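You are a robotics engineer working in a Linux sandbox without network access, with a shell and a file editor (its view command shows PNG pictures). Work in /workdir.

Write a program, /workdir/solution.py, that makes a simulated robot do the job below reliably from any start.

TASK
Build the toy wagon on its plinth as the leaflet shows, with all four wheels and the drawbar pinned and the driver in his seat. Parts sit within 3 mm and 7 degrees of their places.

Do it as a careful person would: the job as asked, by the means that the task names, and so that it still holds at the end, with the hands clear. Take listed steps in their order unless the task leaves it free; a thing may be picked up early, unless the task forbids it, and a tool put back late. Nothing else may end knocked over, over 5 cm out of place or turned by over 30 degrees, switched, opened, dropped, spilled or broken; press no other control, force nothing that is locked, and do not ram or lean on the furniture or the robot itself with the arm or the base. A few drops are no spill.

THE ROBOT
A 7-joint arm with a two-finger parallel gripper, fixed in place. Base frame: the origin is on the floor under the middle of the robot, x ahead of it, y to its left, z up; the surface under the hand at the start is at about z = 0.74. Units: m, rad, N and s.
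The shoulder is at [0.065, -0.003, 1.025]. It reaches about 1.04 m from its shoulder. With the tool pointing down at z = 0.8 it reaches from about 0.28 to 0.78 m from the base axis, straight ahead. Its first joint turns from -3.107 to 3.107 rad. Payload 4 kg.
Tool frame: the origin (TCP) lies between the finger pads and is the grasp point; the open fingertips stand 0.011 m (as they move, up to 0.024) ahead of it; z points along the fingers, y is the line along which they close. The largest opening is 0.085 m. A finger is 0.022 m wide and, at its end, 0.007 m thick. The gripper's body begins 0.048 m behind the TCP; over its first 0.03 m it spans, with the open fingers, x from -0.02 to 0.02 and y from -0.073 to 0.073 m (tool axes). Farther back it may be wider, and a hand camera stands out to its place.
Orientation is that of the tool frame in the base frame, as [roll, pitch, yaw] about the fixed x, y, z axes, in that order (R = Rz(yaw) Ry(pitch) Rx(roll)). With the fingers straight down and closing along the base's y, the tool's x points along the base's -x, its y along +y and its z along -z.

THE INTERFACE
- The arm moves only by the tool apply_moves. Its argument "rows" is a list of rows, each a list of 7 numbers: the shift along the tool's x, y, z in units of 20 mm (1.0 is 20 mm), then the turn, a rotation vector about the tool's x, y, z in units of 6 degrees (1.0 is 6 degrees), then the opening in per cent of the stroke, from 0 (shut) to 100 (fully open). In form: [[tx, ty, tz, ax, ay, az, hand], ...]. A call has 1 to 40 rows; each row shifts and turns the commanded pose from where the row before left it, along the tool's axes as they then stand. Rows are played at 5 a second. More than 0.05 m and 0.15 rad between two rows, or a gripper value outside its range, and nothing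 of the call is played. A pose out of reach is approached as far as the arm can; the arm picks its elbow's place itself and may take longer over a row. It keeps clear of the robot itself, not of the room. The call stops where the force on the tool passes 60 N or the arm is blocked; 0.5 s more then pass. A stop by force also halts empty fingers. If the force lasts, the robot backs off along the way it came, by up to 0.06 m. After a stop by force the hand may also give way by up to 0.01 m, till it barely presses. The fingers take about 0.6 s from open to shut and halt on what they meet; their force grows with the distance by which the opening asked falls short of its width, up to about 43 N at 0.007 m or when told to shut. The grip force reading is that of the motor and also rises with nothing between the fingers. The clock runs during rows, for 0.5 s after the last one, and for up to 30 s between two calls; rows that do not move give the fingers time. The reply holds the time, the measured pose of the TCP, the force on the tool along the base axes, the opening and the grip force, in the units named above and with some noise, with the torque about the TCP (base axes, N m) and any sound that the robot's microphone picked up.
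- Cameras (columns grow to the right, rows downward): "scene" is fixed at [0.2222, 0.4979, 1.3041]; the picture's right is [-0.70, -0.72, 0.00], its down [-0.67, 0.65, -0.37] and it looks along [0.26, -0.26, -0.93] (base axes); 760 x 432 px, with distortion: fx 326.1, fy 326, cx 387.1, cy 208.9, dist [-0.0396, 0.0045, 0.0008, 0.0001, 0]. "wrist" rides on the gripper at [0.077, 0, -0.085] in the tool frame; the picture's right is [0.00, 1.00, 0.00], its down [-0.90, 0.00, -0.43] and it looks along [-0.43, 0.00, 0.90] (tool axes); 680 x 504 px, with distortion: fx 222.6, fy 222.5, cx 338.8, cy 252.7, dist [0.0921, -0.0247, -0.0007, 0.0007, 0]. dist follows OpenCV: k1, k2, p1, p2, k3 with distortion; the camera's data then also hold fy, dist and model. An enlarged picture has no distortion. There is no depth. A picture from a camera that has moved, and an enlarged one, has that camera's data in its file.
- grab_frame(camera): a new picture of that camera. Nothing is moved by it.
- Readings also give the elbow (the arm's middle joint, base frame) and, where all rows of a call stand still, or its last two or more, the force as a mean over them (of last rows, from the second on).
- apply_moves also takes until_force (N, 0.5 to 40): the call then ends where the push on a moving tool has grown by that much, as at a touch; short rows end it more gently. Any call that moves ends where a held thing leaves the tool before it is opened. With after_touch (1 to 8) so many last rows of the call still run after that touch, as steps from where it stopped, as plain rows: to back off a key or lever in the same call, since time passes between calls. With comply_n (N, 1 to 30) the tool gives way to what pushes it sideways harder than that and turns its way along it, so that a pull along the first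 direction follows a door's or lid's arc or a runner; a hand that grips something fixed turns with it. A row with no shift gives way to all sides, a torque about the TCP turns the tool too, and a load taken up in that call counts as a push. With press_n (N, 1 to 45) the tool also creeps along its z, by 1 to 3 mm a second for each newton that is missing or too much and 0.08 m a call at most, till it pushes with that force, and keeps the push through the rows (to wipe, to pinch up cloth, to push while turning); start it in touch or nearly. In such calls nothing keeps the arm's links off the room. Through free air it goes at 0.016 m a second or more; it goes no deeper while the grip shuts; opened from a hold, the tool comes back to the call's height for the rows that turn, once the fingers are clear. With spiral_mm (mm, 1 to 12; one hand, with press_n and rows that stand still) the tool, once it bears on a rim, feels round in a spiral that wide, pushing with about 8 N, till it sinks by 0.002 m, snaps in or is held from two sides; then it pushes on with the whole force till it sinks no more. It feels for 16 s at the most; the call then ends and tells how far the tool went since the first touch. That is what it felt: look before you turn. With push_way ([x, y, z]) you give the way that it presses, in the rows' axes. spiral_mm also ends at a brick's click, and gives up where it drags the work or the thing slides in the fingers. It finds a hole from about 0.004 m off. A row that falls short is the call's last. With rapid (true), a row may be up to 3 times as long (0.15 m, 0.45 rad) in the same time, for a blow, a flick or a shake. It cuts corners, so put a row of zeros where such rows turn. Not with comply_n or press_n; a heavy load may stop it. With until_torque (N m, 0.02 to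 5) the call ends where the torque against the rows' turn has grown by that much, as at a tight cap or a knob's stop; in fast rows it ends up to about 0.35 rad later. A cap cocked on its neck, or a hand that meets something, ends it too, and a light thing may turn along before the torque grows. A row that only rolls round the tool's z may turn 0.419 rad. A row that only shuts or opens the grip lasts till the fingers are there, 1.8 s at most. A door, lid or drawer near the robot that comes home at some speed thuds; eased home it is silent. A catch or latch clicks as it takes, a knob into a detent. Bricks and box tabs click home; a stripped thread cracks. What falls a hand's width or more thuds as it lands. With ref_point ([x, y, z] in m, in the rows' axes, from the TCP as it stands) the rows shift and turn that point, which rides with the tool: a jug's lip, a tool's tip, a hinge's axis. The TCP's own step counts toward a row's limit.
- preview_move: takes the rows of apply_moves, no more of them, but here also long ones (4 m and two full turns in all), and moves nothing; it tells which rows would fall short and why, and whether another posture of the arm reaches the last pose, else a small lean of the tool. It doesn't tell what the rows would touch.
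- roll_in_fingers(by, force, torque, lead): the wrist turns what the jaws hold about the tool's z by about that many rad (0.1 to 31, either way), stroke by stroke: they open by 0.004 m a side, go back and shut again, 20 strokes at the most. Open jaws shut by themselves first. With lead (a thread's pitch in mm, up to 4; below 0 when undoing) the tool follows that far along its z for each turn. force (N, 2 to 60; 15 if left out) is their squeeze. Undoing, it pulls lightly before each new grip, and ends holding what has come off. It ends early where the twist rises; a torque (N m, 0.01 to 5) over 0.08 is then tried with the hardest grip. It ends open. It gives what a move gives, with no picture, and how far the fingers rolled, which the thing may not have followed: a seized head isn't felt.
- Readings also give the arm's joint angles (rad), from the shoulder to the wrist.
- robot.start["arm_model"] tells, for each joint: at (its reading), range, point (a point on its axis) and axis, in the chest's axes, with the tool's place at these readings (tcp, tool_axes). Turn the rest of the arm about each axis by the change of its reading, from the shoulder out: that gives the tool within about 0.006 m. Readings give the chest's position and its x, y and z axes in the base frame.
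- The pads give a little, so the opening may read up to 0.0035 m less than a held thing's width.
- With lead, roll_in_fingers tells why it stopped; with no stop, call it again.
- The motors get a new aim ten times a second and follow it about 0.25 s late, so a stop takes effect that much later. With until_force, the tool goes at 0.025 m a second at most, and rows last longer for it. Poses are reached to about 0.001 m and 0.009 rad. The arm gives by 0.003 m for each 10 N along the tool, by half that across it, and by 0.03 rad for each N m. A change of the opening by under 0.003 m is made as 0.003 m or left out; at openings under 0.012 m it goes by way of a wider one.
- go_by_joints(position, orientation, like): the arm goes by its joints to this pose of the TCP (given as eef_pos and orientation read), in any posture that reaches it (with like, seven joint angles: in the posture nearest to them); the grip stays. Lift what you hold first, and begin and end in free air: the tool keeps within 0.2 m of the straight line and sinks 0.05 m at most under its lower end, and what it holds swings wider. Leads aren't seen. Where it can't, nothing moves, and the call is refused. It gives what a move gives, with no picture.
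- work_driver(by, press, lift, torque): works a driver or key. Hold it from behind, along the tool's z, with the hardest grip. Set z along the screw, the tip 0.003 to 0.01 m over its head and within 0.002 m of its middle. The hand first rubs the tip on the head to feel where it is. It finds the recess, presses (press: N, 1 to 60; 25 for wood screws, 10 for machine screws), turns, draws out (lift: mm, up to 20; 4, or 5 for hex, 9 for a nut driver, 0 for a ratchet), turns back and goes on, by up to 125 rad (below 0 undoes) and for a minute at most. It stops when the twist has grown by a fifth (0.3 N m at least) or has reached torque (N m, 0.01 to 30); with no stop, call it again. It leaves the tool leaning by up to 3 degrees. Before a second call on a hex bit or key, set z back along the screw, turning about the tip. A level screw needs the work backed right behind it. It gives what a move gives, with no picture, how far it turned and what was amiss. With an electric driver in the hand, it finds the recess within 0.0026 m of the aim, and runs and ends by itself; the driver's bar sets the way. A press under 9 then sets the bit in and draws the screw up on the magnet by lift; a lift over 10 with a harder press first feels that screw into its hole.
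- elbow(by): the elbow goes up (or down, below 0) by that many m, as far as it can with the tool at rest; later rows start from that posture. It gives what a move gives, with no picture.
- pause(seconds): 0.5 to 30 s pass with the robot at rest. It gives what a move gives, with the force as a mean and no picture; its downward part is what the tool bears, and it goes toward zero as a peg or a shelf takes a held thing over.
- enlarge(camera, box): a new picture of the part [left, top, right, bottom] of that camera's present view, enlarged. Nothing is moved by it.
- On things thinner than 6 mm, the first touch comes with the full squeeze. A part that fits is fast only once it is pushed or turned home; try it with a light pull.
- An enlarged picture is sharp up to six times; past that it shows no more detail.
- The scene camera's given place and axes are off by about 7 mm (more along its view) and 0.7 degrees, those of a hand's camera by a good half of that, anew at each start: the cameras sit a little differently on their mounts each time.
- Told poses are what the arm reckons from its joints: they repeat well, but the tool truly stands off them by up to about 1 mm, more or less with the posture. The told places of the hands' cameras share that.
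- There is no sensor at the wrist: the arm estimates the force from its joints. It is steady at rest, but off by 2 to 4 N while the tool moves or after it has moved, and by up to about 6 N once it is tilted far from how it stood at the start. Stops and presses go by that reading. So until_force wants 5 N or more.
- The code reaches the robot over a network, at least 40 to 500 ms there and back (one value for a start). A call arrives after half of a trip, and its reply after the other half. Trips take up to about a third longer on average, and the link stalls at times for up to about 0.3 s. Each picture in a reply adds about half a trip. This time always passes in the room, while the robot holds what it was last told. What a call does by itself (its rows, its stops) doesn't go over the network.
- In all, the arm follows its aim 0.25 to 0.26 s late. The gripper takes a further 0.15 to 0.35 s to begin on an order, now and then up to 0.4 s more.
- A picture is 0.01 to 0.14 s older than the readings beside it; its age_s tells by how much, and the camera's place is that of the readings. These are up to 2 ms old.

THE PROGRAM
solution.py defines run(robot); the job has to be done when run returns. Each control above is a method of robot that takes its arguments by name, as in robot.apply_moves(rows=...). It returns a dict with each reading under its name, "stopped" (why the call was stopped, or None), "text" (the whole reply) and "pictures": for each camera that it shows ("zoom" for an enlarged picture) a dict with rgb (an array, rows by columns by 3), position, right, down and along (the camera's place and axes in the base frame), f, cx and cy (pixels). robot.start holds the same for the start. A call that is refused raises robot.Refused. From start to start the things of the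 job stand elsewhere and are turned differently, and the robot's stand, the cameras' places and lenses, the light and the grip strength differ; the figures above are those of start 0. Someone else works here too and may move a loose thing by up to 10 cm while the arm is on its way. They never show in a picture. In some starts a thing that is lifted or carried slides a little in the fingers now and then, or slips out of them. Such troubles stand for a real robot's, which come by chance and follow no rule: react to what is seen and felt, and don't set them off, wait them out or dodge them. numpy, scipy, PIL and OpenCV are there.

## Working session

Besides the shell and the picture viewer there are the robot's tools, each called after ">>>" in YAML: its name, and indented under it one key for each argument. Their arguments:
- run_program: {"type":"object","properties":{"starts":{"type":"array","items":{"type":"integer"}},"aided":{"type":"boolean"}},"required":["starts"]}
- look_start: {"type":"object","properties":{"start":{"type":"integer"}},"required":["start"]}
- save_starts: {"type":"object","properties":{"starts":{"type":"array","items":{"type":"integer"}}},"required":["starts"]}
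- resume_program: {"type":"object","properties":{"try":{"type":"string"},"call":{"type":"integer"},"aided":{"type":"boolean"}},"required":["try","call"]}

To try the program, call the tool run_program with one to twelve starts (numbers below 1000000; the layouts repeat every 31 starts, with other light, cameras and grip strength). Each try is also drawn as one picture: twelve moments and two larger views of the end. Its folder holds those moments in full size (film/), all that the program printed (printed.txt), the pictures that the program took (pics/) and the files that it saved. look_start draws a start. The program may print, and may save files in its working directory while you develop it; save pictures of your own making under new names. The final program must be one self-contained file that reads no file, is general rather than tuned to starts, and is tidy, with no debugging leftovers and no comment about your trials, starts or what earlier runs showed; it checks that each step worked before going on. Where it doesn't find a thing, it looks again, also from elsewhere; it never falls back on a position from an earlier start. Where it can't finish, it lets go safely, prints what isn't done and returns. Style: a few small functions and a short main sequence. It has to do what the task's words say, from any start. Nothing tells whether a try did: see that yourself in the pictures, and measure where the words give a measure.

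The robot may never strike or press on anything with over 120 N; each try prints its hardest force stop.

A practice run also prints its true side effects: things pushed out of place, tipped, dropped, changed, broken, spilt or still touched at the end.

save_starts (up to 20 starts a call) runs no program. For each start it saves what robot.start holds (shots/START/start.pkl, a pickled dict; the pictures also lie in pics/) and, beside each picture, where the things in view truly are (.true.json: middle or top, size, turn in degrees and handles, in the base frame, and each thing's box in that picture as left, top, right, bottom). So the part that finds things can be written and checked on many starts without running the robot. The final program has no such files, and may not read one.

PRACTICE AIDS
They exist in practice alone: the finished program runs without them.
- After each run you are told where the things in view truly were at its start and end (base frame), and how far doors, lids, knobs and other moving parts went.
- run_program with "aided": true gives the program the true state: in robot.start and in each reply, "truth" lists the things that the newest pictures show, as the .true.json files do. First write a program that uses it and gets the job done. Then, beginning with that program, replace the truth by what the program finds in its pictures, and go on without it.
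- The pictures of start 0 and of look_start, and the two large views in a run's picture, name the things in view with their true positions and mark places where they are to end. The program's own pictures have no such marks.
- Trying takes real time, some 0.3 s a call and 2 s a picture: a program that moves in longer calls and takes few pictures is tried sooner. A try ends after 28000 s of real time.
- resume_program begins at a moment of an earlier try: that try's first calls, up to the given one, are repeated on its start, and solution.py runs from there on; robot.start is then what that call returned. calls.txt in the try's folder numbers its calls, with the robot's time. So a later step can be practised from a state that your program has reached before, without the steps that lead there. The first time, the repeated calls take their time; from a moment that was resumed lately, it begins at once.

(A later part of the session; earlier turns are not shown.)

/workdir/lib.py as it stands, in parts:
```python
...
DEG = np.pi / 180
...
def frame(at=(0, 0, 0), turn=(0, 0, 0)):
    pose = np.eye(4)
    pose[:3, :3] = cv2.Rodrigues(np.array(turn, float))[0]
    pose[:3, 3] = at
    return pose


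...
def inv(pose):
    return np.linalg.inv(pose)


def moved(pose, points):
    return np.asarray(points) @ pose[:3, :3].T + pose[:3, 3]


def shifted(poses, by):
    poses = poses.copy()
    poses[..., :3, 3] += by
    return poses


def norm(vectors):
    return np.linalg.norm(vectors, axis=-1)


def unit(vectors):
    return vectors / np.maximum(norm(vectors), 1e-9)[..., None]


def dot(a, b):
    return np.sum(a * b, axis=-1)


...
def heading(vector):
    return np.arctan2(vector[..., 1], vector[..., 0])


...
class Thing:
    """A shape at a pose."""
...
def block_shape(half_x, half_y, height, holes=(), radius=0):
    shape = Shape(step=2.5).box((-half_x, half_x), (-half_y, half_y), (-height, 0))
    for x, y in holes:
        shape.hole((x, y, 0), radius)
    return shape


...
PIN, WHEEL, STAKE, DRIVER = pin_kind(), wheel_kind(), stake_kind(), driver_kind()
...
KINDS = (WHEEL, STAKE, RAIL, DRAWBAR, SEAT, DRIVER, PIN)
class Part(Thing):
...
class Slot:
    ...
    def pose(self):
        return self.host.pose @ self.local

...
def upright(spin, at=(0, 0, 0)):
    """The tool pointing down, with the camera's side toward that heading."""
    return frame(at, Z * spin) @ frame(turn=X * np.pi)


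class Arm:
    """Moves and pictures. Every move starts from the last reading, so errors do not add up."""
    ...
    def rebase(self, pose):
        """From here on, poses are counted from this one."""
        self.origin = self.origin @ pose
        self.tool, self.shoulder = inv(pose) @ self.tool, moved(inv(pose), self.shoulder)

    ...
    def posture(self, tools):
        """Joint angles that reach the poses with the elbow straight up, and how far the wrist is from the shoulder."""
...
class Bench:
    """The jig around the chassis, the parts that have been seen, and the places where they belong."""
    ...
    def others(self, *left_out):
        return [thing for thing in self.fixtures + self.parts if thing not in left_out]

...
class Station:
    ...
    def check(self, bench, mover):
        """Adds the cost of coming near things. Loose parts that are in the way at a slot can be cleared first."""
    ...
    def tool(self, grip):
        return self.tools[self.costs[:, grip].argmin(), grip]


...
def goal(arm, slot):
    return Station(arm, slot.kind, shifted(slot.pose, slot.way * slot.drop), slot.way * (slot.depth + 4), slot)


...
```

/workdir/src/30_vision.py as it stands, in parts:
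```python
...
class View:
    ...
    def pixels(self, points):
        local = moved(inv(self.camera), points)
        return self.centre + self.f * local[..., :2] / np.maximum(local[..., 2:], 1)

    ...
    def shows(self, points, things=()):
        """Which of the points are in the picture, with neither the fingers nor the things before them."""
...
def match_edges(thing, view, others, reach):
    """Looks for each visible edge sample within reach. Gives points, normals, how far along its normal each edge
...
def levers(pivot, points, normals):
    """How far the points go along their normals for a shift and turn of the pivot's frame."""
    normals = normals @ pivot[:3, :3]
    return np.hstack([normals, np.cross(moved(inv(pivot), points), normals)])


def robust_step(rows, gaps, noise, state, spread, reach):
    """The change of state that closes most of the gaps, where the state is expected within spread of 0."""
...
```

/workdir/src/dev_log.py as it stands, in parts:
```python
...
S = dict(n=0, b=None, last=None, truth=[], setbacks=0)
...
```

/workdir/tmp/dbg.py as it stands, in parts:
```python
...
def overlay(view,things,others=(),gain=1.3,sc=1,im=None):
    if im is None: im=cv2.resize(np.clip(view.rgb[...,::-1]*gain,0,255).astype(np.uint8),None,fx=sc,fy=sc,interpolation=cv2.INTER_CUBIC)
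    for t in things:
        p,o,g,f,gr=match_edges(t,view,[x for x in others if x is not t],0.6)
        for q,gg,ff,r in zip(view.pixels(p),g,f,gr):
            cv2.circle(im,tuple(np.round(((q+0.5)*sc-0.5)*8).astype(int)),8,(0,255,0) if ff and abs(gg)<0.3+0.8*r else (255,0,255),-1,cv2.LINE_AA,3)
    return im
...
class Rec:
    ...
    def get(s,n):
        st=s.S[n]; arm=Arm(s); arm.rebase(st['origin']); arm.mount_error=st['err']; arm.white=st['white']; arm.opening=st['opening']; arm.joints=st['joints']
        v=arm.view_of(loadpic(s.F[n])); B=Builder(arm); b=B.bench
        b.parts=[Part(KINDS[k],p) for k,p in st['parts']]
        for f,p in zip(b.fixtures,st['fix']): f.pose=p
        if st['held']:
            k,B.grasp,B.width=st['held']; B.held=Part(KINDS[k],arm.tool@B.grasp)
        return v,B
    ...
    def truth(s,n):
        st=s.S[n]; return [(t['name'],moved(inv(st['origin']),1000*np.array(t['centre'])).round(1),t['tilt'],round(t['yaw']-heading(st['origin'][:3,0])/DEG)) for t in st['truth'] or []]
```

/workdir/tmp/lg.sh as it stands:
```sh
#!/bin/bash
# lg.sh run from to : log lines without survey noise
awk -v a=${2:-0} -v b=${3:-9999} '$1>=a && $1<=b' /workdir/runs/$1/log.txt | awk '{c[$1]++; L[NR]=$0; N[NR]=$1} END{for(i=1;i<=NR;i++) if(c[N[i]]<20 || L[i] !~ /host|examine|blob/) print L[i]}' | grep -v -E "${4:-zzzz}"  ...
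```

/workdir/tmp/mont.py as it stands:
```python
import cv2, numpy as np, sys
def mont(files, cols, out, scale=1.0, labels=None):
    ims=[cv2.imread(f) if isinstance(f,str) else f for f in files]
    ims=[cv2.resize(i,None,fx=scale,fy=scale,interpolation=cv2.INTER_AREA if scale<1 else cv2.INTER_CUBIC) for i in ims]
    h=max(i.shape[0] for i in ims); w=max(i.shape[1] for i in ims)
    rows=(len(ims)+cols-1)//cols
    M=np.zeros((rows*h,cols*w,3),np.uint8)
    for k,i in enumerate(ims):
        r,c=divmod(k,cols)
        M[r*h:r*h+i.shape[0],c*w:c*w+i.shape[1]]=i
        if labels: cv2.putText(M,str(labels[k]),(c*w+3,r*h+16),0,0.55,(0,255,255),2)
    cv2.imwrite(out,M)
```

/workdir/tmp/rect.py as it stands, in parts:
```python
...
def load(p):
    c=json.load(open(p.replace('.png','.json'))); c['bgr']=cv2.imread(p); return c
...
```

View /workdir/tmp/a.png

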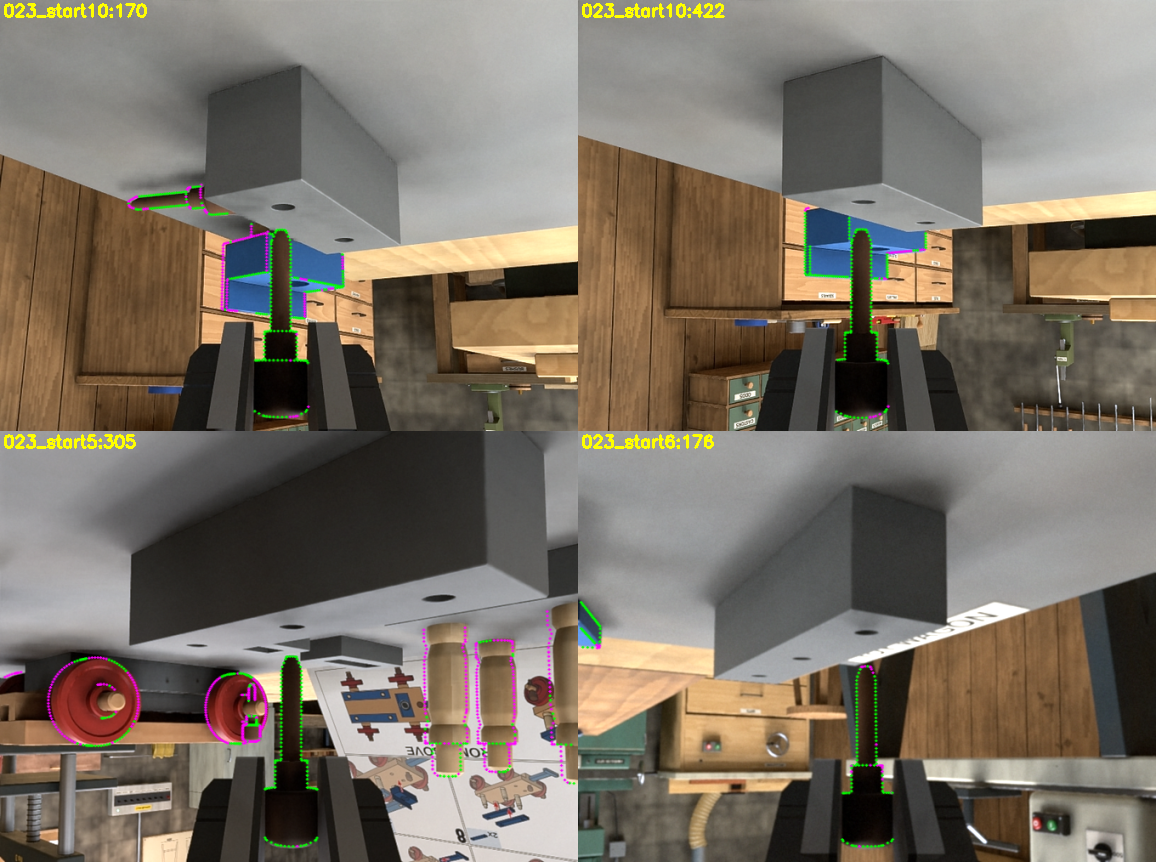

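```bash
cd /workdir && cat > tmp/t20.py <<'P'
from dbg import *
lib.DEBUG=False
holes={}
for run in sorted(glob.glob('/workdir/runs/02[13]_*')):
    run=run.split('/')[-1]; R=Rec(run); ST=pickle.load(open(R.dir+'/states.pkl','rb'))['states']; by={s['n']:s for s in ST}
    boards=[t[1] for n in list(R.S)[8:] for t in R.truth(n) if 'jig' in t[0]]
    ch=[t[1] for n in list(R.S)[8:] for t in R.truth(n) if 'chassis' in t[0]]
    bd=np.median(boards,axis=0)
    print(run,'board',bd,np.ptp(boards,axis=0),'chassis',np.median(ch,axis=0))
    b0=Bench()
    for n in list(R.S)[8:]:
        st=R.S[n]
        if st['held']: continue
        for t in R.truth(n):
            for i,h in enumerate(b0.holders):
                if h.kind is PIN and 'linch' in t[0] and norm(t[1]-h.pose[:3,3]-23*Z)<4: holes.setdefault(i,{})[run]=t[1]-bd
for i,v in holes.items(): v=np.array(list(v.values())); print(i,b0.holders[i].pose[:3,3],v.mean(0),v.std(0),len(v))
P
python3 tmp/t20.py; python3 - <<'P'
import pickle
d=pickle.load(open('/workdir/runs/023_start9/states.pkl','rb'))
seen={}
for s in d['states']:
    for t in s['truth'] or []: seen[t['name']]=t
for t in seen.values(): print(t)
P
```

```text
{'name': 'wooden linchpin', 'centre': [0.585, -0.186, 0.79], 'size': [0.014, 0.014, 0.046], 'yaw': 57.0, 'tilt': 0, 'foot_top_z': [0.767, 0.813]}
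{'name': 'wagon wheel', 'centre': [0.585, -0.17, 0.787], 'size': [0.058, 0.058, 0.024], 'yaw': 1.0, 'tilt': 90, 'foot_top_z': [0.756, 0.818]}
{'name': 'turned stake', 'centre': [0.603, -0.081, 0.837], 'size': [0.015, 0.015, 0.068], 'yaw': -165.0, 'tilt': 0, 'foot_top_z': [0.803, 0.871]}
{'name': 'side rail', 'centre': [0.559, -0.081, 0.864], 'size': [0.02, 0.122, 0.011], 'yaw': 91.0, 'tilt': 0, 'foot_top_z': [0.859, 0.87]}
{'name': 'drawbar', 'centre': [0.394, -0.112, 0.792], 'size': [0.048, 0.106, 0.01], 'yaw': -89.0, 'tilt': 2, 'foot_top_z': [0.785, 0.799]}
numpy/_core/fromnumeric.py:3860: RuntimeWarning: Mean of empty slice.
  return _methods._mean(a, axis=axis, dtype=dtype,
numpy/_core/_methods.py:144: RuntimeWarning: invalid value encountered in scalar divide
  ret = ret.dtype.type(ret / rcount)
Traceback (most recent call last):
  File "/workdir/tmp/t20.py", line 9, in <module>
    print(run,'board',bd,np.ptp(boards,axis=0),'chassis',np.median(ch,axis=0))
                         ~~~~~~^^^^^^^^^^^^^^^
ValueError: zero-size array to reduction operation maximum which has no identity
```

```bash
cd /workdir && cat > tmp/t20.py <<'P'
from dbg import *
lib.DEBUG=False
for run in sorted(glob.glob('/workdir/runs/023_*')):
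    run=run.split('/')[-1]; R=Rec(run); ST=pickle.load(open(R.dir+'/states.pkl','rb'))['states']; by={s['n']:s for s in ST}
    b0=Bench(); holes={}
    for s in ST[20:]:
        for t in s['truth'] or []:
            c=moved(inv(s['origin']),1000*np.array(t['centre']))
            for i,h in enumerate(b0.holders):
                if h.kind is PIN and 'linch' in t['name'] and norm(c-h.pose[:3,3]-23*Z)<4: holes.setdefault(i,set()).add(tuple(c.round(1)))
    print(run,{i:np.mean(list(v),axis=0)-b0.holders[i].pose[:3,3]-23*Z for i,v in holes.items()})
    last=-99
    for n in list(R.S)[8:]:
        st=R.S[n]
        if not st['held'] or KINDS[st['held'][0]] is not PIN or n+1 not in by or not by[n+1]['held']: continue
        v,B=R.get(n); b=B.bench
        for i,h in enumerate(b.holders):
            if h.kind is PIN and norm(B.held.pose[:3,3]-h.pose[:3,3]-33*Z)<8 and n>last+22:
                last=n; nx=by[n+1]; pin=Part(PIN,B.arm.tool@nx['held'][1]); host=nx['fix'][b.fixtures.index(h.host)]
                s=pin.pose[:3,3]-v.eye; el=np.degrees(np.arcsin(unit(s)[2])); a=unit(s*(1,1,0)); c=np.cross(Z,a); M=np.array([a,c,Z])
                tp=min((t[1] for t in R.truth(n) if 'linch' in t[0]),key=lambda q:norm(q-pin.middle))
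                same=[j for j in holes if b0.holders[j].host is b0.holders[i].host]
                off=np.mean([np.mean(list(holes[j]),axis=0)-b0.holders[j].pose[:3,3]-23*Z for j in same],axis=0) if same else np.nan*Z
                eh=M@((host@h.local)[:3,3]-b0.holders[i].pose[:3,3]-off); ep=M@(pin.middle-tp)
                print('  ',n,i,'el %.0f az %.0f'%(el,heading(a)/DEG),'host',eh.round(1),'pin',ep.round(1),'diff',(eh-ep).round(1))
P
python3 tmp/t20.py
```

```text
023_start0 {10: array([-2.1, -0.8, -0.3]), 8: array([-1.45, -0.55, -0.3 ]), 11: array([ 0.9, -0.1, -0.3])}
   102 10 el -8 az -59 host [-1.5  1.   0.5] pin [0.5 0.4 0.6] diff [-2.   0.6 -0.1]
   181 8 el -15 az 121 host [-2.2 -0.6  0.9] pin [-0.7 -0.6  0.5] diff [-1.5 -0.   0.4]
   253 11 el -16 az 45 host [-1.9 -0.3  0.7] pin [-0.4 -0.   0.4] diff [-1.4 -0.2  0.3]
   325 11 el -15 az -120 host [-2.   0.7  0.6] pin [0.1 0.5 0.2] diff [-2.1  0.2  0.5]
023_start10 {11: array([ 0.97, -1.27,  0.1 ])}
   119 11 el -21 az 45 host [ 0.  -0.3  0.6] pin [ 0.8 -0.3  0.4] diff [-0.8  0.   0.2]
   170 12 el -15 az -120 host [-3.5 -0.3  0.6] pin [-0.6 -0.2 -0.4] diff [-2.9 -0.   1. ]
   262 11 el -77 az 44 host [0.8 0.3 1.1] pin [ 1.   0.3 -0.4] diff [-0.2 -0.   1.5]
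   323 11 el -71 az -122 host [-1.  -0.6  0.8] pin [-0.3 -1.  -0.4] diff [-0.7  0.3  1.2]
   422 12 el -8 az -120 host [-2.9 -0.5  0.7] pin [-0.8  0.   0.4] diff [-2.1 -0.6  0.3]
023_start12 {}
023_start17 {10: array([2.95, 0.65, 0.5 ]), 9: array([2.7, 1.4, 0.5]), 8: array([2.2, 0.3, 0.5])}
   119 10 el -76 az -45 host [0.1 0.3 0.8] pin [0.1 0.3 0.6] diff [-0.1 -0.   0.2]
   197 9 el -16 az 135 host [-1.7 -0.4 -0.2] pin [ 0.2  0.4 -0.3] diff [-1.9 -0.8  0.2]
   279 8 el -16 az 120 host [-0.7  0.3 -0.2] pin [-0.8  0.2  0. ] diff [ 0.   0.1 -0.3]
   353 10 el -76 az -45 host [ 0.6  0.  -1.3] pin [ 0.1 -0.4 -0.9] diff [ 0.6  0.4 -0.4]
023_start4 {10: array([ 1. , -0.1, -0.1]), 9: array([ 0.3,  0.5, -0.1]), 8: array([ 1.05, -0.15, -0.1 ])}
   214 10 el -22 az -30 host [-1.   0.5 -0. ] pin [0.2 0.2 0.5] diff [-1.3  0.2 -0.5]
   284 9 el -80 az 123 host [-0.4 -0.4  1.2] pin [ 0.1 -0.7 -0.1] diff [-0.5  0.3  1.3]
   382 8 el -70 az -60 host [1.4 2.3 0.2] pin [-0.5  0.3  0.2] diff [1.9 1.9 0. ]
   509 8 el -16 az -46 host [-0.5 -0.3 -0.1] pin [ 0.1  0.2 -0.2] diff [-0.5 -0.5  0. ]
023_start5 {10: array([ 0.7,  0.9, -0.5]), 9: array([ 0.95,  0.7 , -0.5 ])}
   169 10 el -22 az -29 host [-0.7 -0.   1.3] pin [ 0.1 -0.8  1.5] diff [-0.9  0.8 -0.2]
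   251 9 el -81 az -62 host [ 0.2 -0.1  1.6] pin [-0.2  0.5  3.2] diff [ 0.4 -0.6 -1.6]
   305 9 el -8 az -44 host [-1.1  0.   0.8] pin [ 0.9 -0.5  0.9] diff [-2.   0.5 -0.1]
023_start6 {8: array([ 0.55, -0.15, -0.1 ]), 11: array([-0.4, -0.1, -0.1]), 10: array([ 0.8, -0.2, -0.1])}
   119 8 el -74 az -65 host [ 0.1  0.1 -0.2] pin [ 0.5 -1.  -1. ] diff [-0.5  1.1  0.8]
   176 8 el -11 az 122 host [-1.6  0.2  0.3] pin [ 3.1 -0.1  0.5] diff [-4.7  0.3 -0.2]
   226 8 el -80 az 111 host [-0.3  0.4  1.1] pin [-0.7  0.6 -0.2] diff [ 0.3 -0.2  1.3]
   300 8 el -18 az 121 host [-1.4  0.4  0.6] pin [0.4 0.9 0.8] diff [-1.8 -0.5 -0.1]
   372 11 el -18 az 47 host [-1.3 -0.2  0.4] pin [-0.1  0.7 -0. ] diff [-1.1 -0.9  0.4]
   475 10 el -24 az 122 host [-1.   0.4  0.8] pin [-0.1  0.3  0.5] diff [-0.9  0.1  0.2]
023_start9 {11: array([-1.4,  0.3, -0.7])}
   119 11 el -10 az 31 host [-0.5 -0.6  0.6] pin [-0.8 -0.1  0.6] diff [ 0.3 -0.5  0.1]
   183 11 el -76 az -157 host [-0.1 -0.5  0.8] pin [ 0.  -0.2  1.5] diff [-0.1 -0.4 -0.7]
   244 11 el -82 az -143 host [ 0.9 -0.3  0.7] pin [ 0.  -0.6 -0. ] diff [0.9 0.3 0.8]
   322 11 el -16 az 45 host [-1.3 -0.2  1.1] pin [ 0.  -0.1  0.9] diff [-1.3 -0.1  0.2]
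   417 11 el -15 az 46 host [-1.4 -0.3  1.1] pin [ 0.2 -0.8  1.1] diff [-1.6  0.5 -0. ]
```

```bash
cd /workdir && cat > tmp/t21.py <<'P'
from dbg import *
lib.DEBUG=False
D=[]
for run in sorted(glob.glob('/workdir/runs/023_*')):
    run=run.split('/')[-1]; R=Rec(run); ST=pickle.load(open(R.dir+'/states.pkl','rb'))['states']; by={s['n']:s for s in ST}
    b0=Bench(); holes={}
    for s in ST[20:]:
        for t in s['truth'] or []:
            c=moved(inv(s['origin']),1000*np.array(t['centre']))
            for i,h in enumerate(b0.holders):
                if h.kind is PIN and 'linch' in t['name'] and norm(c-h.pose[:3,3]-23*Z)<4: holes.setdefault(i,set()).add(tuple(c.round(1)))
    last=-99
    for n in list(R.S)[8:]:
        st=R.S[n]
        if not st['held'] or KINDS[st['held'][0]] is not PIN or n+1 not in by or not by[n+1]['held']: continue
        v,B=R.get(n); b=B.bench
        for i,h in enumerate(b.holders):
            if h.kind is PIN and norm(B.held.pose[:3,3]-h.pose[:3,3]-33*Z)<8 and n>last+22:
                last=n; s=B.held.pose[:3,3]-v.eye
                same=[j for j in holes if b0.holders[j].host is b0.holders[i].host]
                off=np.mean([np.mean(list(holes[j]),axis=0)-b0.holders[j].pose[:3,3]-23*Z for j in same],axis=0)
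                if unit(s)[2]>-0.6: D.append((run,n,i,off))
pickle.dump(D,open('/workdir/tmp/low.pkl','wb'))
P
python3 tmp/t21.py; cat > tmp/t22.py <<'P'
from dbg import *
lib.DEBUG=False
D=pickle.load(open('/workdir/tmp/low.pkl','rb')); RR={}; out=[]
for run,n,i,off in D:
    R=RR.setdefault(run,None) or Rec(run); RR={run:R}; v,B=R.get(n); b=B.bench; h=b.holders[i]; home=b.homes[h.host]
    big=i<11; hs=[(0,-40),(0,0),(0,40)] if big else [(0,-20),(0,20)]
    dims=np.array([13.8,55.8 if big else 35.8,29,3.1]); pose=shifted(home,off); others=[*b.others(h.host),B.held]
    a=unit((B.held.pose[:3,3]-v.eye)*(1,1,0)); M=np.array([a,np.cross(Z,a),Z])
    st=np.zeros(10); d0=dims.copy(); p0=pose.copy()
    for reach in [3,2,1.5,1,.8,.6,.6,.6]:
        T=Thing(block_shape(*dims[:3],hs,dims[3]),pose); p,o,g,f,gr=match_edges(T,v,others,reach)
        L=moved(inv(pose),p); ol=o@pose[:3,:3]; rim=(np.abs(L[:,0])<5)&(np.abs(L[:,1])<dims[1]-5)
        hc=np.array([(*hs[np.argmin([abs(y-q[1]) for _,y in hs])],0) for q in L])
        J=np.c_[levers(pose,p,o),np.sign(L[:,0])*(np.abs(L[:,0])>dims[0]-.01)*ol[:,0],np.sign(L[:,1])*(np.abs(L[:,1])>dims[1]-.01)*ol[:,1],-1*(L[:,2]<-dims[2]+.01)*ol[:,2],rim*dot(unit(L-hc),ol)]
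        st+=robust_step(J[f],g[f],0.02+0.2*gr[f],st,np.array([5,5,5,.01,.01,.02,2,2,2,1]),reach)
        pose=p0@frame(st[:3],st[3:6]); dims=d0+st[6:]
    print(run,n,i,M@st[:3],st[3:6]/DEG,dims,round(np.median(np.abs(g[f])),2)); out.append(np.r_[M@st[:3],dims-(0,20*big,0,0)])
print(np.median(out,axis=0),np.std(out,axis=0))
P
python3 tmp/t22.py
```

```text
023_start0 102 10 [1.14 0.49 0.01] [-0.14 -0.5   0.06] [13.86 56.6  29.12  2.59] 0.06
023_start0 181 8 [ 0.44 -0.74  0.22] [ 0.12  0.27 -0.08] [13.89 55.92 29.6   2.95] 0.03
023_start0 253 11 [ 0.3  -0.06  0.1 ] [ 0.3  -0.39  0.16] [13.91 35.96 28.93  2.88] 0.04
023_start0 325 11 [ 0.56  0.34 -0.36] [-0.35  0.2   0.36] [13.99 35.94 29.77  2.96] 0.03
023_start10 119 11 [ 1.14 -0.09  0.1 ] [ 0.35 -0.11  0.27] [13.85 35.93 28.83  3.01] 0.02
023_start10 170 12 [ 1.34 -0.04 -0.73] [-0.46  0.36  0.53] [14.17 35.96 30.11  2.96] 0.04
023_start10 422 12 [ 3.04 -0.33 -0.49] [-0.51  0.44  0.88] [14.45 35.66 30.02  2.49] 0.03
023_start17 197 9 [-0.7  -0.25 -0.51] [ 0.06 -0.13  0.01] [13.83 55.78 28.34  2.97] 0.03
023_start17 279 8 [ 0.29 -0.01 -0.45] [ 0.18 -0.24 -0.31] [13.83 55.91 28.62  2.94] 0.02
023_start4 214 10 [-0.54  0.2  -0.29] [0.15 0.14 0.04] [13.87 55.76 28.59  2.95] 0.03
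023_start4 509 8 [-2.42 -0.72  0.73] [0.5  0.17 0.75] [13.7  55.88 28.14  2.97] 0.02
023_start5 169 10 [ 0.58 -0.13  0.81] [-0.09 -0.14  0.06] [13.84 55.83 29.65  2.96] 0.03
023_start5 305 9 [0.03 0.16 0.51] [-0.1  -0.01  0.02] [13.84 55.84 28.83  2.97] 0.03
023_start6 176 8 [ 5.01 -0.12 -1.22] [ 0.22  0.42 -0.62] [14.41 56.08 30.75  2.97] 0.08
023_start6 300 8 [ 1.3   0.16 -0.23] [ 0.04  0.29 -0.23] [13.93 55.84 30.13  2.91] 0.04
023_start6 372 11 [ 1.24 -0.09 -0.39] [ 0.17 -0.31  0.23] [13.92 35.9  29.34  2.85] 0.04
023_start6 475 10 [0.22 0.52 0.1 ] [-0.13  0.22 -0.01] [13.86 55.88 29.84  3.01] 0.03
023_start9 119 11 [ 0.26 -0.22  0.6 ] [ 0.01 -0.56  0.01] [14.01 35.95 28.94  2.87] 0.03
023_start9 322 11 [-0.14  0.02  0.74] [ 0.1  -0.46 -0.09] [13.78 36.02 28.85  2.86] 0.04
023_start9 417 11 [ 0.1  -0.12  0.62] [ 0.12 -0.49 -0.07] [13.83 36.03 28.91  2.85] 0.04
[ 0.37 -0.07  0.06 13.86 35.91 29.03  2.95] [1.43 0.32 0.55 0.19 0.18 0.67 0.13]
```

```bash
cd /workdir && tmp/lg.sh 023_start4 55 96 'track|blob|STEP'; echo; tmp/lg.sh 023_start5 85 122 'track|blob|STEP|loose'; echo; tmp/lg.sh 023_start0 368 404 'track|blob|STEP|loose'
```

```text
 56 pushed [0.3 0.1 0.2] of 39.5 [-0.8 1.4 -0.8]
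 60 host [-0.5 -0.2 0.2] 0.07 0.97
 60 examine wheel [62. -61. -28.] [0.8 0.2 0.2] 0.96
 60 route 9 [([-42, 142, -53], 9, [-161, -153, -49])]
 64 route 9 [([-43, 141, -53], 9, [-161, -153, -49])]
 70 shut 56 of 56 [-0.5 0.3 0.4] [-1.4 -0.1 0.2]
 74 (loose [-0.6 -0.3 -0.5] [0.1 0.6 -0.1] 1 1
 74 in hand [-0.6 -0.3 -0.5] [0.1 0.6 -0.1] 1 1
 74 host [-1. -1.1 0.7] 0.4 0.44
 77 stopped: row 5: force
 77 pushed [11. 0.5 0.1] of 10 [0.4 0.2 1.3]
 79 (loose [-0.7 -0.3 -0.3] [0.1 -0.2 -0.1] 1 1
 79 in hand [-0.6 -0.3 -0.3] [0.1 -0.2 -0.1] 1 1
 79 host [-1.2 -1.3 0.6] 0.08 0.55
 82 stopped: row 5: force
 82 pushed [11. 0.7 0.3] of 10 [-1.8 0. 1.5]
 84 (loose [0.8 -0.1 0. ] [0.1 -0.3 0.1] 1 1
 84 in hand [0.7 -0.1 0.2] [0.2 -0.3 0.2] 1 1
 84 host [-2. -1.7 -0. ] 0.05 0.47
 87 stopped: row 6: force
 87 pushed [10.8 1. 0.1] of 10 [-1.2 1.6 0.5]
 89 (loose [-1.8 -0.1 -0.3] [0. -0.1 -0.1] 1 1
 89 in hand [-1.4 -0. -0.6] [-0.2 0.1 -0.4] 1 1
 89 host [-1.4 -1.5 0.5] 0.11 0.36
 92 stopped: row 5: force
 92 pushed [11.3 0.7 0.2] of 10 [-0.3 1. 2.3]
 93 Setback: the seat does not go in
 95 stopped: row 20: force

 88 host [-0.3 -0.9 0.2] 0.12 0.94
 88 examine wheel [-62. 60. -28.] [1.8 0.1 0.1] 0.97
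 88 route 9 [([-88, -137, -53], 9, [-161, -153, -48])]
 92 route 9 [([-88, -137, -53], 9, [-161, -153, -48])]
 98 shut 56.2 of 56 [-0.1 0.1 0.1] [-0.7 0.7 0.7]
 102 in hand [-0. -0. -0.2] [-0.2 -0. -0.3] 1 1
 102 host [-0.6 -0. 0.1] 0.24 0.44
 105 stopped: row 6: force
 105 pushed [9.9 0.4 0.1] of 10 [-0. 0.5 0.6]
 107 in hand [-0.1 -0.2 -0.3] [-0.2 0.5 -0.2] 1 1
 107 host [-0.9 -0.3 0.7] -1.31 0.47
 110 stopped: row 6: force
 110 pushed [10.2 0.4 0. ] of 10 [-0.7 -0.7 1. ]
 112 in hand [1.5 0.1 -1.2] [0. 0. 0.1] 1 1
 112 host [-1.4 -0.7 0.8] -1.05 0.45
 115 stopped: row 5: force
 115 pushed [10.4 0.3 0.2] of 10 [0.5 0.2 1.8]
 117 in hand [-1.3 -0.2 -0.8] [-0.1 0.1 -0. ] 1 1
 117 host [-1.9 -0.9 0.3] 0 0.45
 120 stopped: row 6: force
 120 pushed [10.2 0.3 0.3] of 10 [0.9 1.4 0.5]
 121 Setback: the seat does not go in

 370 host [0.6 1. 0. ] -0.08 0.89
 370 examine linchpin [-61. -76. -48.] [1.8 1. 1.3] 0.9
 370 route 9.3 [([-163, -7, -53], 11, [-161, -153, -49])]
 374 route 9.3 [([-163, -7, -53], 11, [-161, -153, -49])]
 380 shut 55.9 of 56 [-0.3 0.2 -0.1] [-2.3 0. 0.1]
 384 in hand [-0.1 0.1 -0.4] [0.2 0.1 0.1] 0.96 1
 384 host [-0.5 -1.7 0.1] 0.03 0.53
 387 stopped: row 5: force
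 387 pushed [12. 0.8 0.2] of 10 [-1.1 1.8 0.3]
 389 in hand [-0. 0.2 0.1] [0.1 -0.1 -0.1] 0.97 1
 389 host [-0.7 -1.7 0.3] -0 0.55
 392 stopped: row 5: force
 392 pushed [11.8 0.4 0.3] of 10 [-0.8 1.4 -0.8]
 394 in hand [0.8 0.1 0.5] [-0. 0.1 -0.1] 0.97 1
 394 host [0.5 -1.4 1.4] 0.04 0.48
 397 stopped: row 5: force
 397 pushed [11.7 0.3 0.4] of 10 [-0.3 0.3 -0.8]
 399 in hand [-0.7 -0.2 -0.2] [0.4 0.1 0.2] 0.96 1
 399 host [-0.3 -1.7 0.2] 0.03 0.52
 402 stopped: row 5: force
 402 pushed [12.3 0.6 0.5] of 10 [0. 0. -0.1]
 403 Setback: the seat does not go in
```

```bash
cd /workdir && cat > tmp/t23.py <<'P'
from dbg import *
ims=[];L=[]
for a in sys.argv[1:]:
    run,n=a.split(':'); R=Rec(run); v,B=R.get(int(n)); h=B.bench.holders[-1].host
    im=overlay(v,[h],B.bench.others(),gain=150/np.percentile(v.rgb,70),sc=2)
    p=v.pixels(h.corners)*2; c=p.mean(0); r=np.ptp(p,axis=0).max()*0.8
    ims.append(cv2.resize(cv2.getRectSubPix(im,(int(2*r),int(1.5*r)),tuple(c)),(600,450))); L.append(a)
mont(ims,2,'/workdir/tmp/a.png',1,L)
P
python3 tmp/t23.py 023_start4:74 023_start5:102 023_start0:384 023_start5:92
```

```text
(no output)
```

View /workdir/tmp/a.png

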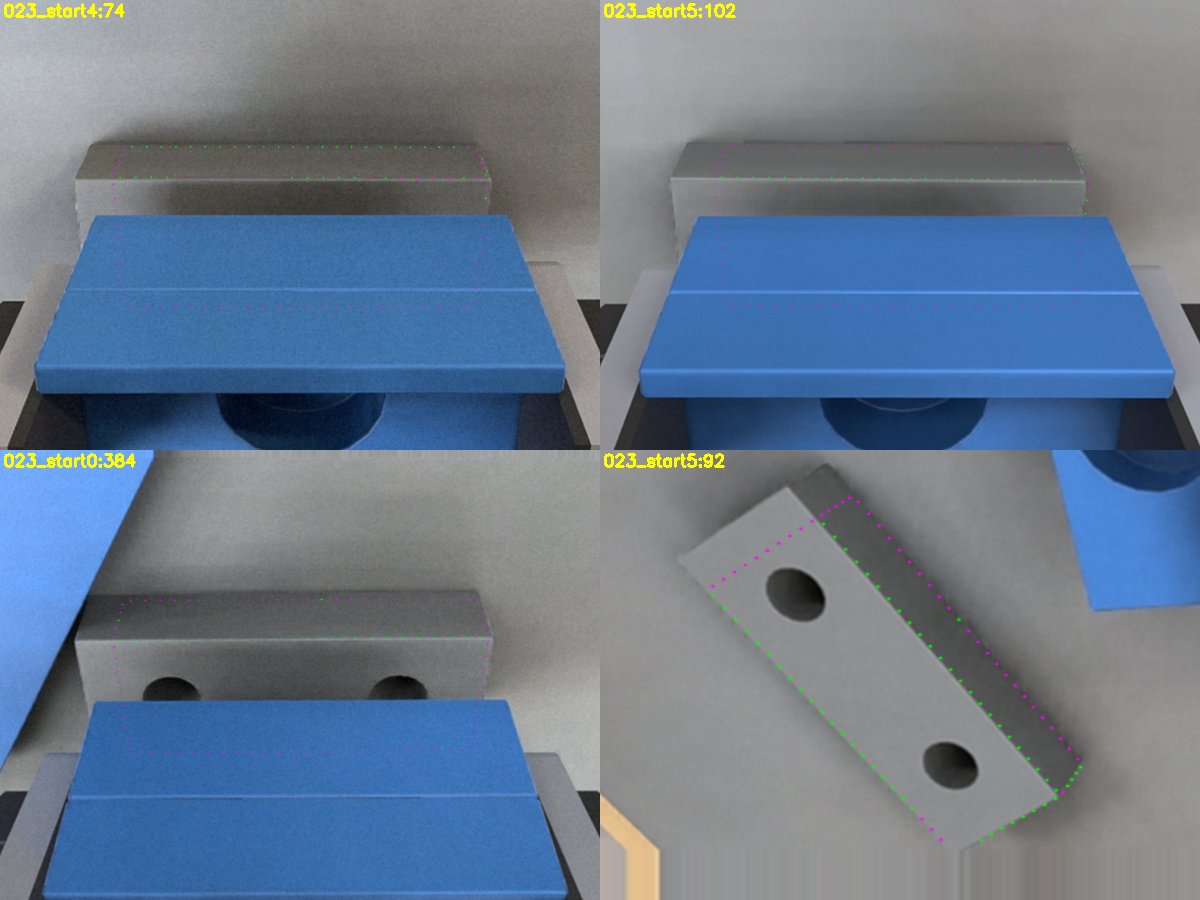

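```bash
cd /workdir && cat > tmp/t24.py <<'P'
from dbg import *
lib.DEBUG=False
cfg={'seat':(-1,(-160,-150,-51),[12,33,12,4.5],[(0,-18),(0,18)]),'stake':(4,(-17.5,322.5,-48),[39,39,15,5.6],list(product((-22.5,22.5),repeat=2))),
'wheel':(0,(-50,-195,-51),[32,16,12,1],[]),'pinA':(8,(-130,305,-34),[13.85,55.85,29,2.95],[(0,-40),(0,0),(0,40)]),'pinB':(11,(-130,-285,-34),[13.85,35.85,29,2.95],[(0,-20),(0,20)])}
out={k:[] for k in cfg}
for run in sorted(glob.glob('/workdir/runs/023_*')):
  run=run.split('/')[-1]; R=Rec(run); cnt={k:0 for k in cfg}
  for n in list(R.S)[8:]:
    st=R.S[n]; eye=moved(inv(st['origin']),1000*st['pos'])
    ks=[k for k,c in cfg.items() if norm(eye-c[1])<260 and cnt[k]<5]
    if not ks: continue
    v,B=R.get(n); b=B.bench
    for k in ks:
        i,top,dims,hs=cfg[k]; h=b.holders[i]; dims=np.array(dims,float); pose=frame(top); others=b.others(h.host)+([B.held] if B.held else [])
        if v.shows(h.host.corners).mean()<0.9: continue
        cnt[k]+=1
        s=np.zeros(10); d0=dims.copy(); p0=pose.copy()
        for reach in [4,3,2,1.5,1,.8,.6,.6,.6]:
            T=Thing(block_shape(*dims[:3],hs,dims[3]),pose); p,o,g,f,gr=match_edges(T,v,others,reach)
            L=moved(inv(pose),p); ol=o@pose[:3,:3]; rim=(np.abs(L[:,0])<dims[0]-2)&(np.abs(L[:,1])<dims[1]-2)
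            hc=np.array([(*hs[np.argmin(norm(np.array(hs)-q[:2]))],0) for q in L]) if hs else 0*L
            J=np.c_[levers(pose,p,o),np.sign(L[:,0])*(np.abs(L[:,0])>dims[0]-.01)*ol[:,0],np.sign(L[:,1])*(np.abs(L[:,1])>dims[1]-.01)*ol[:,1],-1*(L[:,2]<-dims[2]+.01)*ol[:,2],rim*dot(unit(L-hc),ol)]
            s+=robust_step(J[f],g[f],0.02+0.2*gr[f],s,np.array([2,2,1,.004,.004,.02,3,3,2,1]),reach)
            pose=p0@frame(s[:3],s[3:6]); dims=d0+s[6:]
        out[k].append(np.r_[pose[:3,3],dims])
for k,o in out.items(): print(k,len(o),np.median(o,axis=0),np.std(o,axis=0))
P
python3 tmp/t24.py
```

```text
seat 32 [-160.42 -150.25  -50.18   11.84   31.81   13.01    4.5 ] [0.55 0.41 0.41 0.42 0.17 0.54 0.08]
stake 2 [-17.03 322.8  -47.91  38.98  39.22  11.4    6.35] [0.14 0.39 0.19 0.38 0.06 3.25 0.75]
wheel 12 [ -50.47 -195.01  -51.     31.73   15.85   12.05    1.  ] [0.8  0.25 0.05 0.11 0.3  2.1  0.  ]
pinA 11 [-130.12  305.66  -34.26   13.91   55.82   29.63    2.94] [1.1  0.54 0.29 0.07 0.12 0.54 0.04]
pinB 15 [-129.68 -284.71  -34.13   13.9    35.87   29.05    2.88] [1.06 0.99 0.45 0.1  0.3  0.46 0.29]
```

```bash
cd /workdir && tmp/lg.sh 023_start12 10 130 'track|host|STEP|loose|examine|in hand|pushed|shut' | tail -40; tmp/lg.sh 023_start17 420 463 'host|STEP|loose|examine' | head -40
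```

```text
 20 route 11.5 [([40, 194, -34], 0, [62, 60, -28])]
 37 route 9 [([-27, -86, -58], 8, [-150, 124, -58])]
 41 blob drawbar [7.5 -104.4 -58.2] [0. 0. 1.] 0.79
 41 route 9.1 [([-27, -86, -58], 8, [-150, 124, -58])]
 54 route 12 [([40, -195, -34], 0, [61, -62, -28])]
 71 route 10.5 [([-51, 195, -32], 2, [-63, 60, -28])]
 88 route 10.5 [([-50, -195, -32], 2, [-61, -61, -28])]
 109 blob linchpin [93. 152.9 -56. ] [1. -0.03 -0. ] 0.91
 113 blob linchpin [-27.4 388.7 -56.1] [1. 0. -0.] 0.82
 117 blob linchpin [-224.5 -1.7 -56. ] [1. -0.01 -0. ] 0.89
 121 blob linchpin [-147.9 -19.4 -55.9] [0.99 0.11 -0. ] 0.91
 125 blob linchpin [-47.7 -284.5 -55.9] [0.99 -0.15 -0. ] 0.94
 125 Setback: no way is found to take the linchpin
 423 in hand [0.1 0.1 0.1] [-0.3 -0.6 -0.4] 0.93 1
 426 pushed [0.4 0.2 0.2] of 26 [-1.6 -1. -0.2]
 430 route 44.3 [([103, 362, -56], 33, [-172, -410, -56]), ([-172, -410, -56], 9, [-127, 265, -51]), ([-127, 265, -59], 0, [-87, 1, -26])]
 434 blob linchpin [88.1 380. -56. ] [1. -0.03 -0. ] 0.9
 434 route 44.3 [([103, 362, -56], 33, [-172, -410, -56]), ([-172, -410, -56], 9, [-127, 265, -51]), ([-127, 265, -59], 0, [-87, 1, -26])]
 436 track linchpin [88. 379.7 -55.8] 0.99
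 440 stopped: row 1: the held thing left the tool; the commande
 440 shut 3.9 of 46 [0.4 -0. -0.3] [3.1 -0.6 0.3]
 442 Setback: the fingers have missed the linchpin
 450 track side rail [63.7 -310.5 -57.8] 0.98
 450 track seat [-80.9 -307.4 -42.1] 0.93
 450 track side rail [-168.4 88.8 -57.7] 0.98
 450 track driver [-170.4 179.6 -36.5] 0.79
 450 track linchpin [88. 379.7 -55.8] 0
 458 track side rail [-169.7 88.2 -57.7] 0.99
 458 track driver [-171.8 179.5 -36.6] 0.86
 462 blob linchpin [121.9 372.9 -68. ] [1. -0.01 0. ] 0.78
 462 Setback: no way is found to take the linchpin
```

```bash
cd /workdir && cat tmp/t8.py; cat > tmp/t25.py <<'P'
from dbg import *
R=Rec('023_start12'); v,B=R.get(125); a=B.arm
print(a.shoulder,a.links)
for s in B.bench.places[4:8]:
    g=goal(a,s); t=g.tools[:,0]
    print(s.pose[:3,3],[round(sum(a.links[:2])-a.posture(shifted(t,h*Z))[1].min()) for h in (0,33,55,75)],g.costs[:,0].round(0)); g.check(B.bench,None); print(g.costs[:,0].round(0))
P
python3 tmp/t25.py; ls shots | wc -l; ls data/survey | wc -l
```

```text
import sys,os; sys.path.insert(0,'tmp')
from dbg import *
class R: pass
def world(s):
    d,V,T=survey(s); f=f'tmp/w{s}.pkl'; b=Bench(); lib.DEBUG=False
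    if not os.path.exists(f):
        [b.examine(sl,V) for sl in b.holders]; b.discover(V); pickle.dump([(KINDS.index(p.kind),p.pose) for p in b.parts],open(f,'wb'))
    b.parts=[Part(KINDS[k],p) for k,p in pickle.load(open(f,'rb'))]
    r=R(); r.start=d['start']; arm=Arm(r); arm.rebase(d['W']); lib.DEBUG=True
    return arm,b
if __name__=='__main__':
  for s in map(int,sys.argv[1:]):
    arm,b=world(s); print('start',s,arm.shoulder)
    for slot in b.places:
      for k in range(8):
        if b.is_filled(slot): break
        t=time.time()
        bl=[p for p in b.parts if b.is_loose(p) and p.kind is not slot.kind and blocks(p,slot)]
        parts=[p for p in b.parts if p.kind is slot.kind and b.slot_of(p) not in b.places]
        if not parts: break
        tr=plan_aside(arm,b,bl[0]) if bl else plan_for(arm,b,parts,slot)
        if tr is None: print('NO PLAN',slot.kind.name,bl and bl[0].kind.name,[p.middle for p in bl or parts]); break
        a,g,e=tr
        print(slot.kind.name,'ASIDE '+a.kind.name if bl else '','out',a.out.round(),'tool z',a.tool(g)[:3,2],e.tool(g)[:3,2],'cam',e.tool(g)[:3,0],'t %.1f'%(time.time()-t))
        a.part.pose=e.slot.pose if e.slot else e.pose
[-645.78   22.6   210.18] (np.float64(420.8160168054443), np.float64(314.37221569343563), np.float64(309.5005169624115))
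[ 62.24  78.05 -47.87] [23, 17, 12, 7] [ 7.  6. inf inf inf inf inf inf inf inf inf inf inf inf inf inf inf inf inf inf inf inf inf inf]
[inf inf inf inf inf inf inf inf inf inf inf inf inf inf inf inf inf inf inf inf inf inf inf inf]
[ 62.3  -76.95 -47.88] [18, 12, 7, 3] [inf inf inf inf inf inf inf inf inf inf inf inf inf inf inf inf inf inf inf inf inf inf inf inf]
[inf inf inf inf inf inf inf inf inf inf inf inf inf inf inf inf inf inf inf inf inf inf inf inf]
[-61.76  78.   -47.77] [144, 137, 132, 126] [3. 3. 1. 0. 0. 0. 0. 0. 0. 0. 0. 0. 0. 0. 0. 0. 0. 0. 0. 0. 0. 0. 0. 1.]
[inf inf inf inf inf inf inf inf inf inf inf inf inf inf inf inf inf  4.  0.  4. inf inf inf inf]
[-61.7  -77.   -47.78] [139, 132, 126, 120] [3. 1. 0. 0. 0. 0. 0. 0. 0. 0. 0. 0. 0. 0. 0. 0. 0. 0. 0. 0. 0. 0. 1. 3.]
[inf inf inf inf inf  2.  0.  2. inf inf inf inf inf inf inf inf inf inf inf inf inf inf inf inf]
31
8
```

```bash
cd /workdir && cat > tmp/lay.py <<'P'
from dbg import *
class R: pass
def layout(s):
    st=pickle.load(open(f'/workdir/shots/{s}/start.pkl','rb')); T=[]
    for f in glob.glob(f'/workdir/shots/{s}/pics/*.true.json'):
        t=json.load(open(f)); t=t['things'] if isinstance(t,dict) else t
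        T+=[x for x in t if not any(y['name']==x['name'] and y['centre']==x['centre'] for y in T)]
    w=1000*np.array([t['centre'] for t in T if 'wheel' in t['name']]); c=w.mean(0); yaw=[t['yaw'] for t in T if 'wheel' in t['name']][0]*DEG
    r=R(); r.start=st; arm=Arm(r); W=frame((c[0],c[1],815),Z*yaw); arm.rebase(W)
    return arm,[(t['name'],moved(inv(W),1000*np.array(t['centre'])),t['tilt'],t['yaw']-yaw/DEG) for t in T],len(w)
if __name__=='__main__':
  for s in map(int,sys.argv[1:]):
    a,T,n=layout(s); sp=lambda p:round(sum(a.links[:2])-a.posture(upright(0,p))[1])
    print(s,n,a.shoulder.round(),[sp((62,y,11)) for y in (84,-84)],sorted((sp(t[1]+18*Z),t[0][-5:]) for t in T if sp(t[1]+18*Z)<20 and 'leaf' not in t[0]))
P
cd tmp; python3 lay.py $(seq 0 30); cd ..
```

```text
0 4 [-608.   50.  210.] [55, 43] [(-12, 'chpin')]
1 4 [-608.  -60.  210.] [41, 56] [(-60, 'river'), (-10, 'awbar')]
2 4 [-540.    0.  210.] [117, 117] []
3 4 [-632.   77.  210.] [32, 14] [(-86, 'chpin'), (-43, ' rail'), (0, 'wheel')]
4 4 [-609.  -56.  210.] [41, 55] [(-7, 'stake'), (6, 'chpin'), (16, 'stake')]
5 4 [-571.  -30.  210.] [83, 91] []
6 4 [-504.   13.  210.] [154, 150] []
7 4 [-616.  -19.  210.] [40, 45] [(3, 'chpin'), (5, 'stake')]
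8 4 [-588.  -23.  210.] [67, 73] [(-33, 'chpin'), (-21, ' rail')]
9 4 [-454.  112.  210.] [207, 172] []
10 4 [-588.   42.  210.] [74, 63] [(-34, ' rail'), (-27, 'chpin')]
11 4 [-482.   12.  210.] [175, 172] []
12 4 [-640.   25.  210.] [22, 16] [(-24, ' rail'), (2, 'stake'), (12, 'wheel'), (13, 'chpin')]
13 4 [-499.  -28.  210.] [153, 161] []
14 4 [-544.   97.  210.] [119, 93] []
15 4 [-625.   50.  210.] [38, 26] [(-72, ' rail'), (-19, 'chpin'), (16, 'wheel')]
16 4 [-639.  118.  210.] [25, -2] [(-130, ' rail'), (-22, 'wheel'), (-13, 'chpin'), (2, ' rail')]
17 4 [-571.  -50.  210.] [79, 92] [(-58, 'chpin'), (-44, 'chpin')]
18 4 [-564. -127.  210.] [65, 98] [(-13, 'stake'), (14, 'stake')]
19 4 [-484.   71.  210.] [178, 157] []
20 4 [-546.   32.  210.] [115, 106] []
21 4 [-483.   58.  210.] [179, 162] []
22 4 [-475.  -49.  210.] [171, 186] []
23 4 [-514.  -48.  210.] [134, 148] []
24 4 [-531.  123.  210.] [131, 98] [(-14, ' rail')]
25 4 [-540.   25.  210.] [121, 114] []
26 4 [-492.  126.  210.] [169, 133] []
27 4 [-614.  113.  210.] [50, 23] [(-10, ' rail'), (5, 'wheel'), (11, ' rail')]
28 4 [-551.  -43.  210.] [99, 111] []
29 4 [-541.  -45.  210.] [109, 121] []
30 4 [-635.   56.  210.] [29, 16] [(-1, ' rail'), (5, 'chpin'), (5, 'wheel')]
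```

>>> save_starts:
  starts: [43,74,105]

```text
shots/43: start.pkl, pics/000_scene.true.json, pics/000_wrist.true.json
shots/74: start.pkl, pics/000_scene.true.json, pics/000_wrist.true.json
shots/105: start.pkl, pics/000_scene.true.json, pics/000_wrist.true.json
```

```bash
cd /workdir/tmp; python3 lay.py 43 74 105
```

```text
43 4 [-640.   25.  210.] [22, 16] [(-24, ' rail'), (2, 'stake'), (11, 'wheel'), (13, 'chpin')]
74 4 [-639.   25.  210.] [23, 17] [(-23, ' rail'), (3, 'stake'), (12, 'wheel'), (14, 'chpin')]
105 4 [-646.   26.  210.] [17, 11] [(-28, ' rail'), (-25, 'chpin'), (-2, 'stake'), (6, 'wheel'), (9, 'chpin'), (16, 'stake'), (19, 'wheel')]
```

>>> save_starts:
  starts: [136,1004,31012,310012,109,1008,31016,310016]

```text
shots/136: start.pkl, pics/000_scene.true.json, pics/000_wrist.true.json
shots/1004: start.pkl, pics/000_scene.true.json, pics/000_wrist.true.json
shots/31012: start.pkl, pics/000_scene.true.json, pics/000_wrist.true.json
shots/310012: start.pkl, pics/000_scene.true.json, pics/000_wrist.true.json
shots/109: start.pkl, pics/000_scene.true.json, pics/000_wrist.true.json
shots/1008: start.pkl, pics/000_scene.true.json, pics/000_wrist.true.json
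shots/31016: start.pkl, pics/000_scene.true.json, pics/000_wrist.true.json
shots/310016: start.pkl, pics/000_scene.true.json, pics/000_wrist.true.json
```

```bash
cd /workdir/tmp; python3 lay.py 136 1004 31012 310012 109 1008 31016 310016; python3 - <<'P'
from lay import *
for s in (12,43,105,136,1004,31012,310012):
    a,T,n=layout(s); print(s,[(t[0][-3:],*t[1][:2].round().astype(int).tolist(),round(t[3])) for t in T if t[0][-3:] in('pin','eat','bar')])
P
```

```text
136 4 [-643.   24.  210.] [19, 13] [(-26, ' rail'), (-23, 'chpin'), (0, 'stake'), (9, 'wheel'), (11, 'chpin'), (18, 'stake')]
1004 4 [-641.   25.  210.] [21, 16] [(-24, ' rail'), (-20, 'chpin'), (2, 'stake'), (11, 'wheel'), (12, 'chpin')]
31012 4 [-647.   27.  210.] [16, 9] [(-30, ' rail'), (-26, 'chpin'), (-3, 'stake'), (5, 'wheel'), (9, 'chpin'), (16, 'stake'), (17, 'wheel')]
310012 4 [-644.   25.  210.] [18, 12] [(-27, ' rail'), (-24, 'chpin'), (-1, 'stake'), (8, 'wheel'), (10, 'chpin'), (18, 'stake'), (19, 'wheel')]
109 4 [-630.  115.  210.] [34, 7] [(-122, ' rail'), (-13, 'wheel'), (-5, 'chpin'), (11, ' rail')]
1008 4 [-633.  114.  210.] [31, 4] [(-123, ' rail'), (-15, 'wheel'), (-6, 'chpin'), (9, ' rail')]
31016 4 [-633.  114.  210.] [31, 4] [(-123, ' rail'), (-15, 'wheel'), (-6, 'chpin'), (9, ' rail')]
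310016 4 [-638.  116.  210.] [26, -1] [(-128, ' rail'), (-20, 'wheel'), (-11, 'chpin'), (4, ' rail')]
12 [('pin', -19, 387, 124), ('pin', -141, -21, 116), ('pin', -41, -284, 2), ('pin', -215, -1, -175), ('bar', 13, -105, 62), ('eat', -210, -214, -100)]
43 [('pin', -19, 387, 124), ('pin', -141, -21, 116), ('pin', -41, -284, 2), ('pin', -215, -1, -175), ('bar', 13, -105, 62), ('eat', -210, -214, -100)]
105 [('pin', -18, 387, 124), ('pin', -142, -21, 116), ('pin', 101, 155, -109), ('pin', -40, -284, 2), ('pin', -216, -1, -175), ('bar', 13, -104, 62)]
136 [('pin', -19, 387, 124), ('pin', -141, -21, 116), ('pin', 101, 155, -109), ('pin', -41, -284, 2), ('pin', -215, -1, -175), ('bar', 13, -105, 62)]
1004 [('pin', -18, 387, 124), ('pin', -142, -21, 116), ('pin', 101, 155, -109), ('pin', -40, -284, 2), ('pin', -216, -1, -175), ('bar', 13, -104, 62)]
31012 [('pin', -19, 387, 124), ('pin', -141, -21, 116), ('pin', 101, 155, -109), ('pin', -41, -284, 2), ('pin', -215, -1, -175), ('bar', 13, -105, 62)]
310012 [('pin', -19, 387, 124), ('pin', -141, -21, 116), ('pin', 101, 155, -109), ('pin', -41, -284, 2), ('pin', -215, -1, -175), ('bar', 13, -105, 62)]
```

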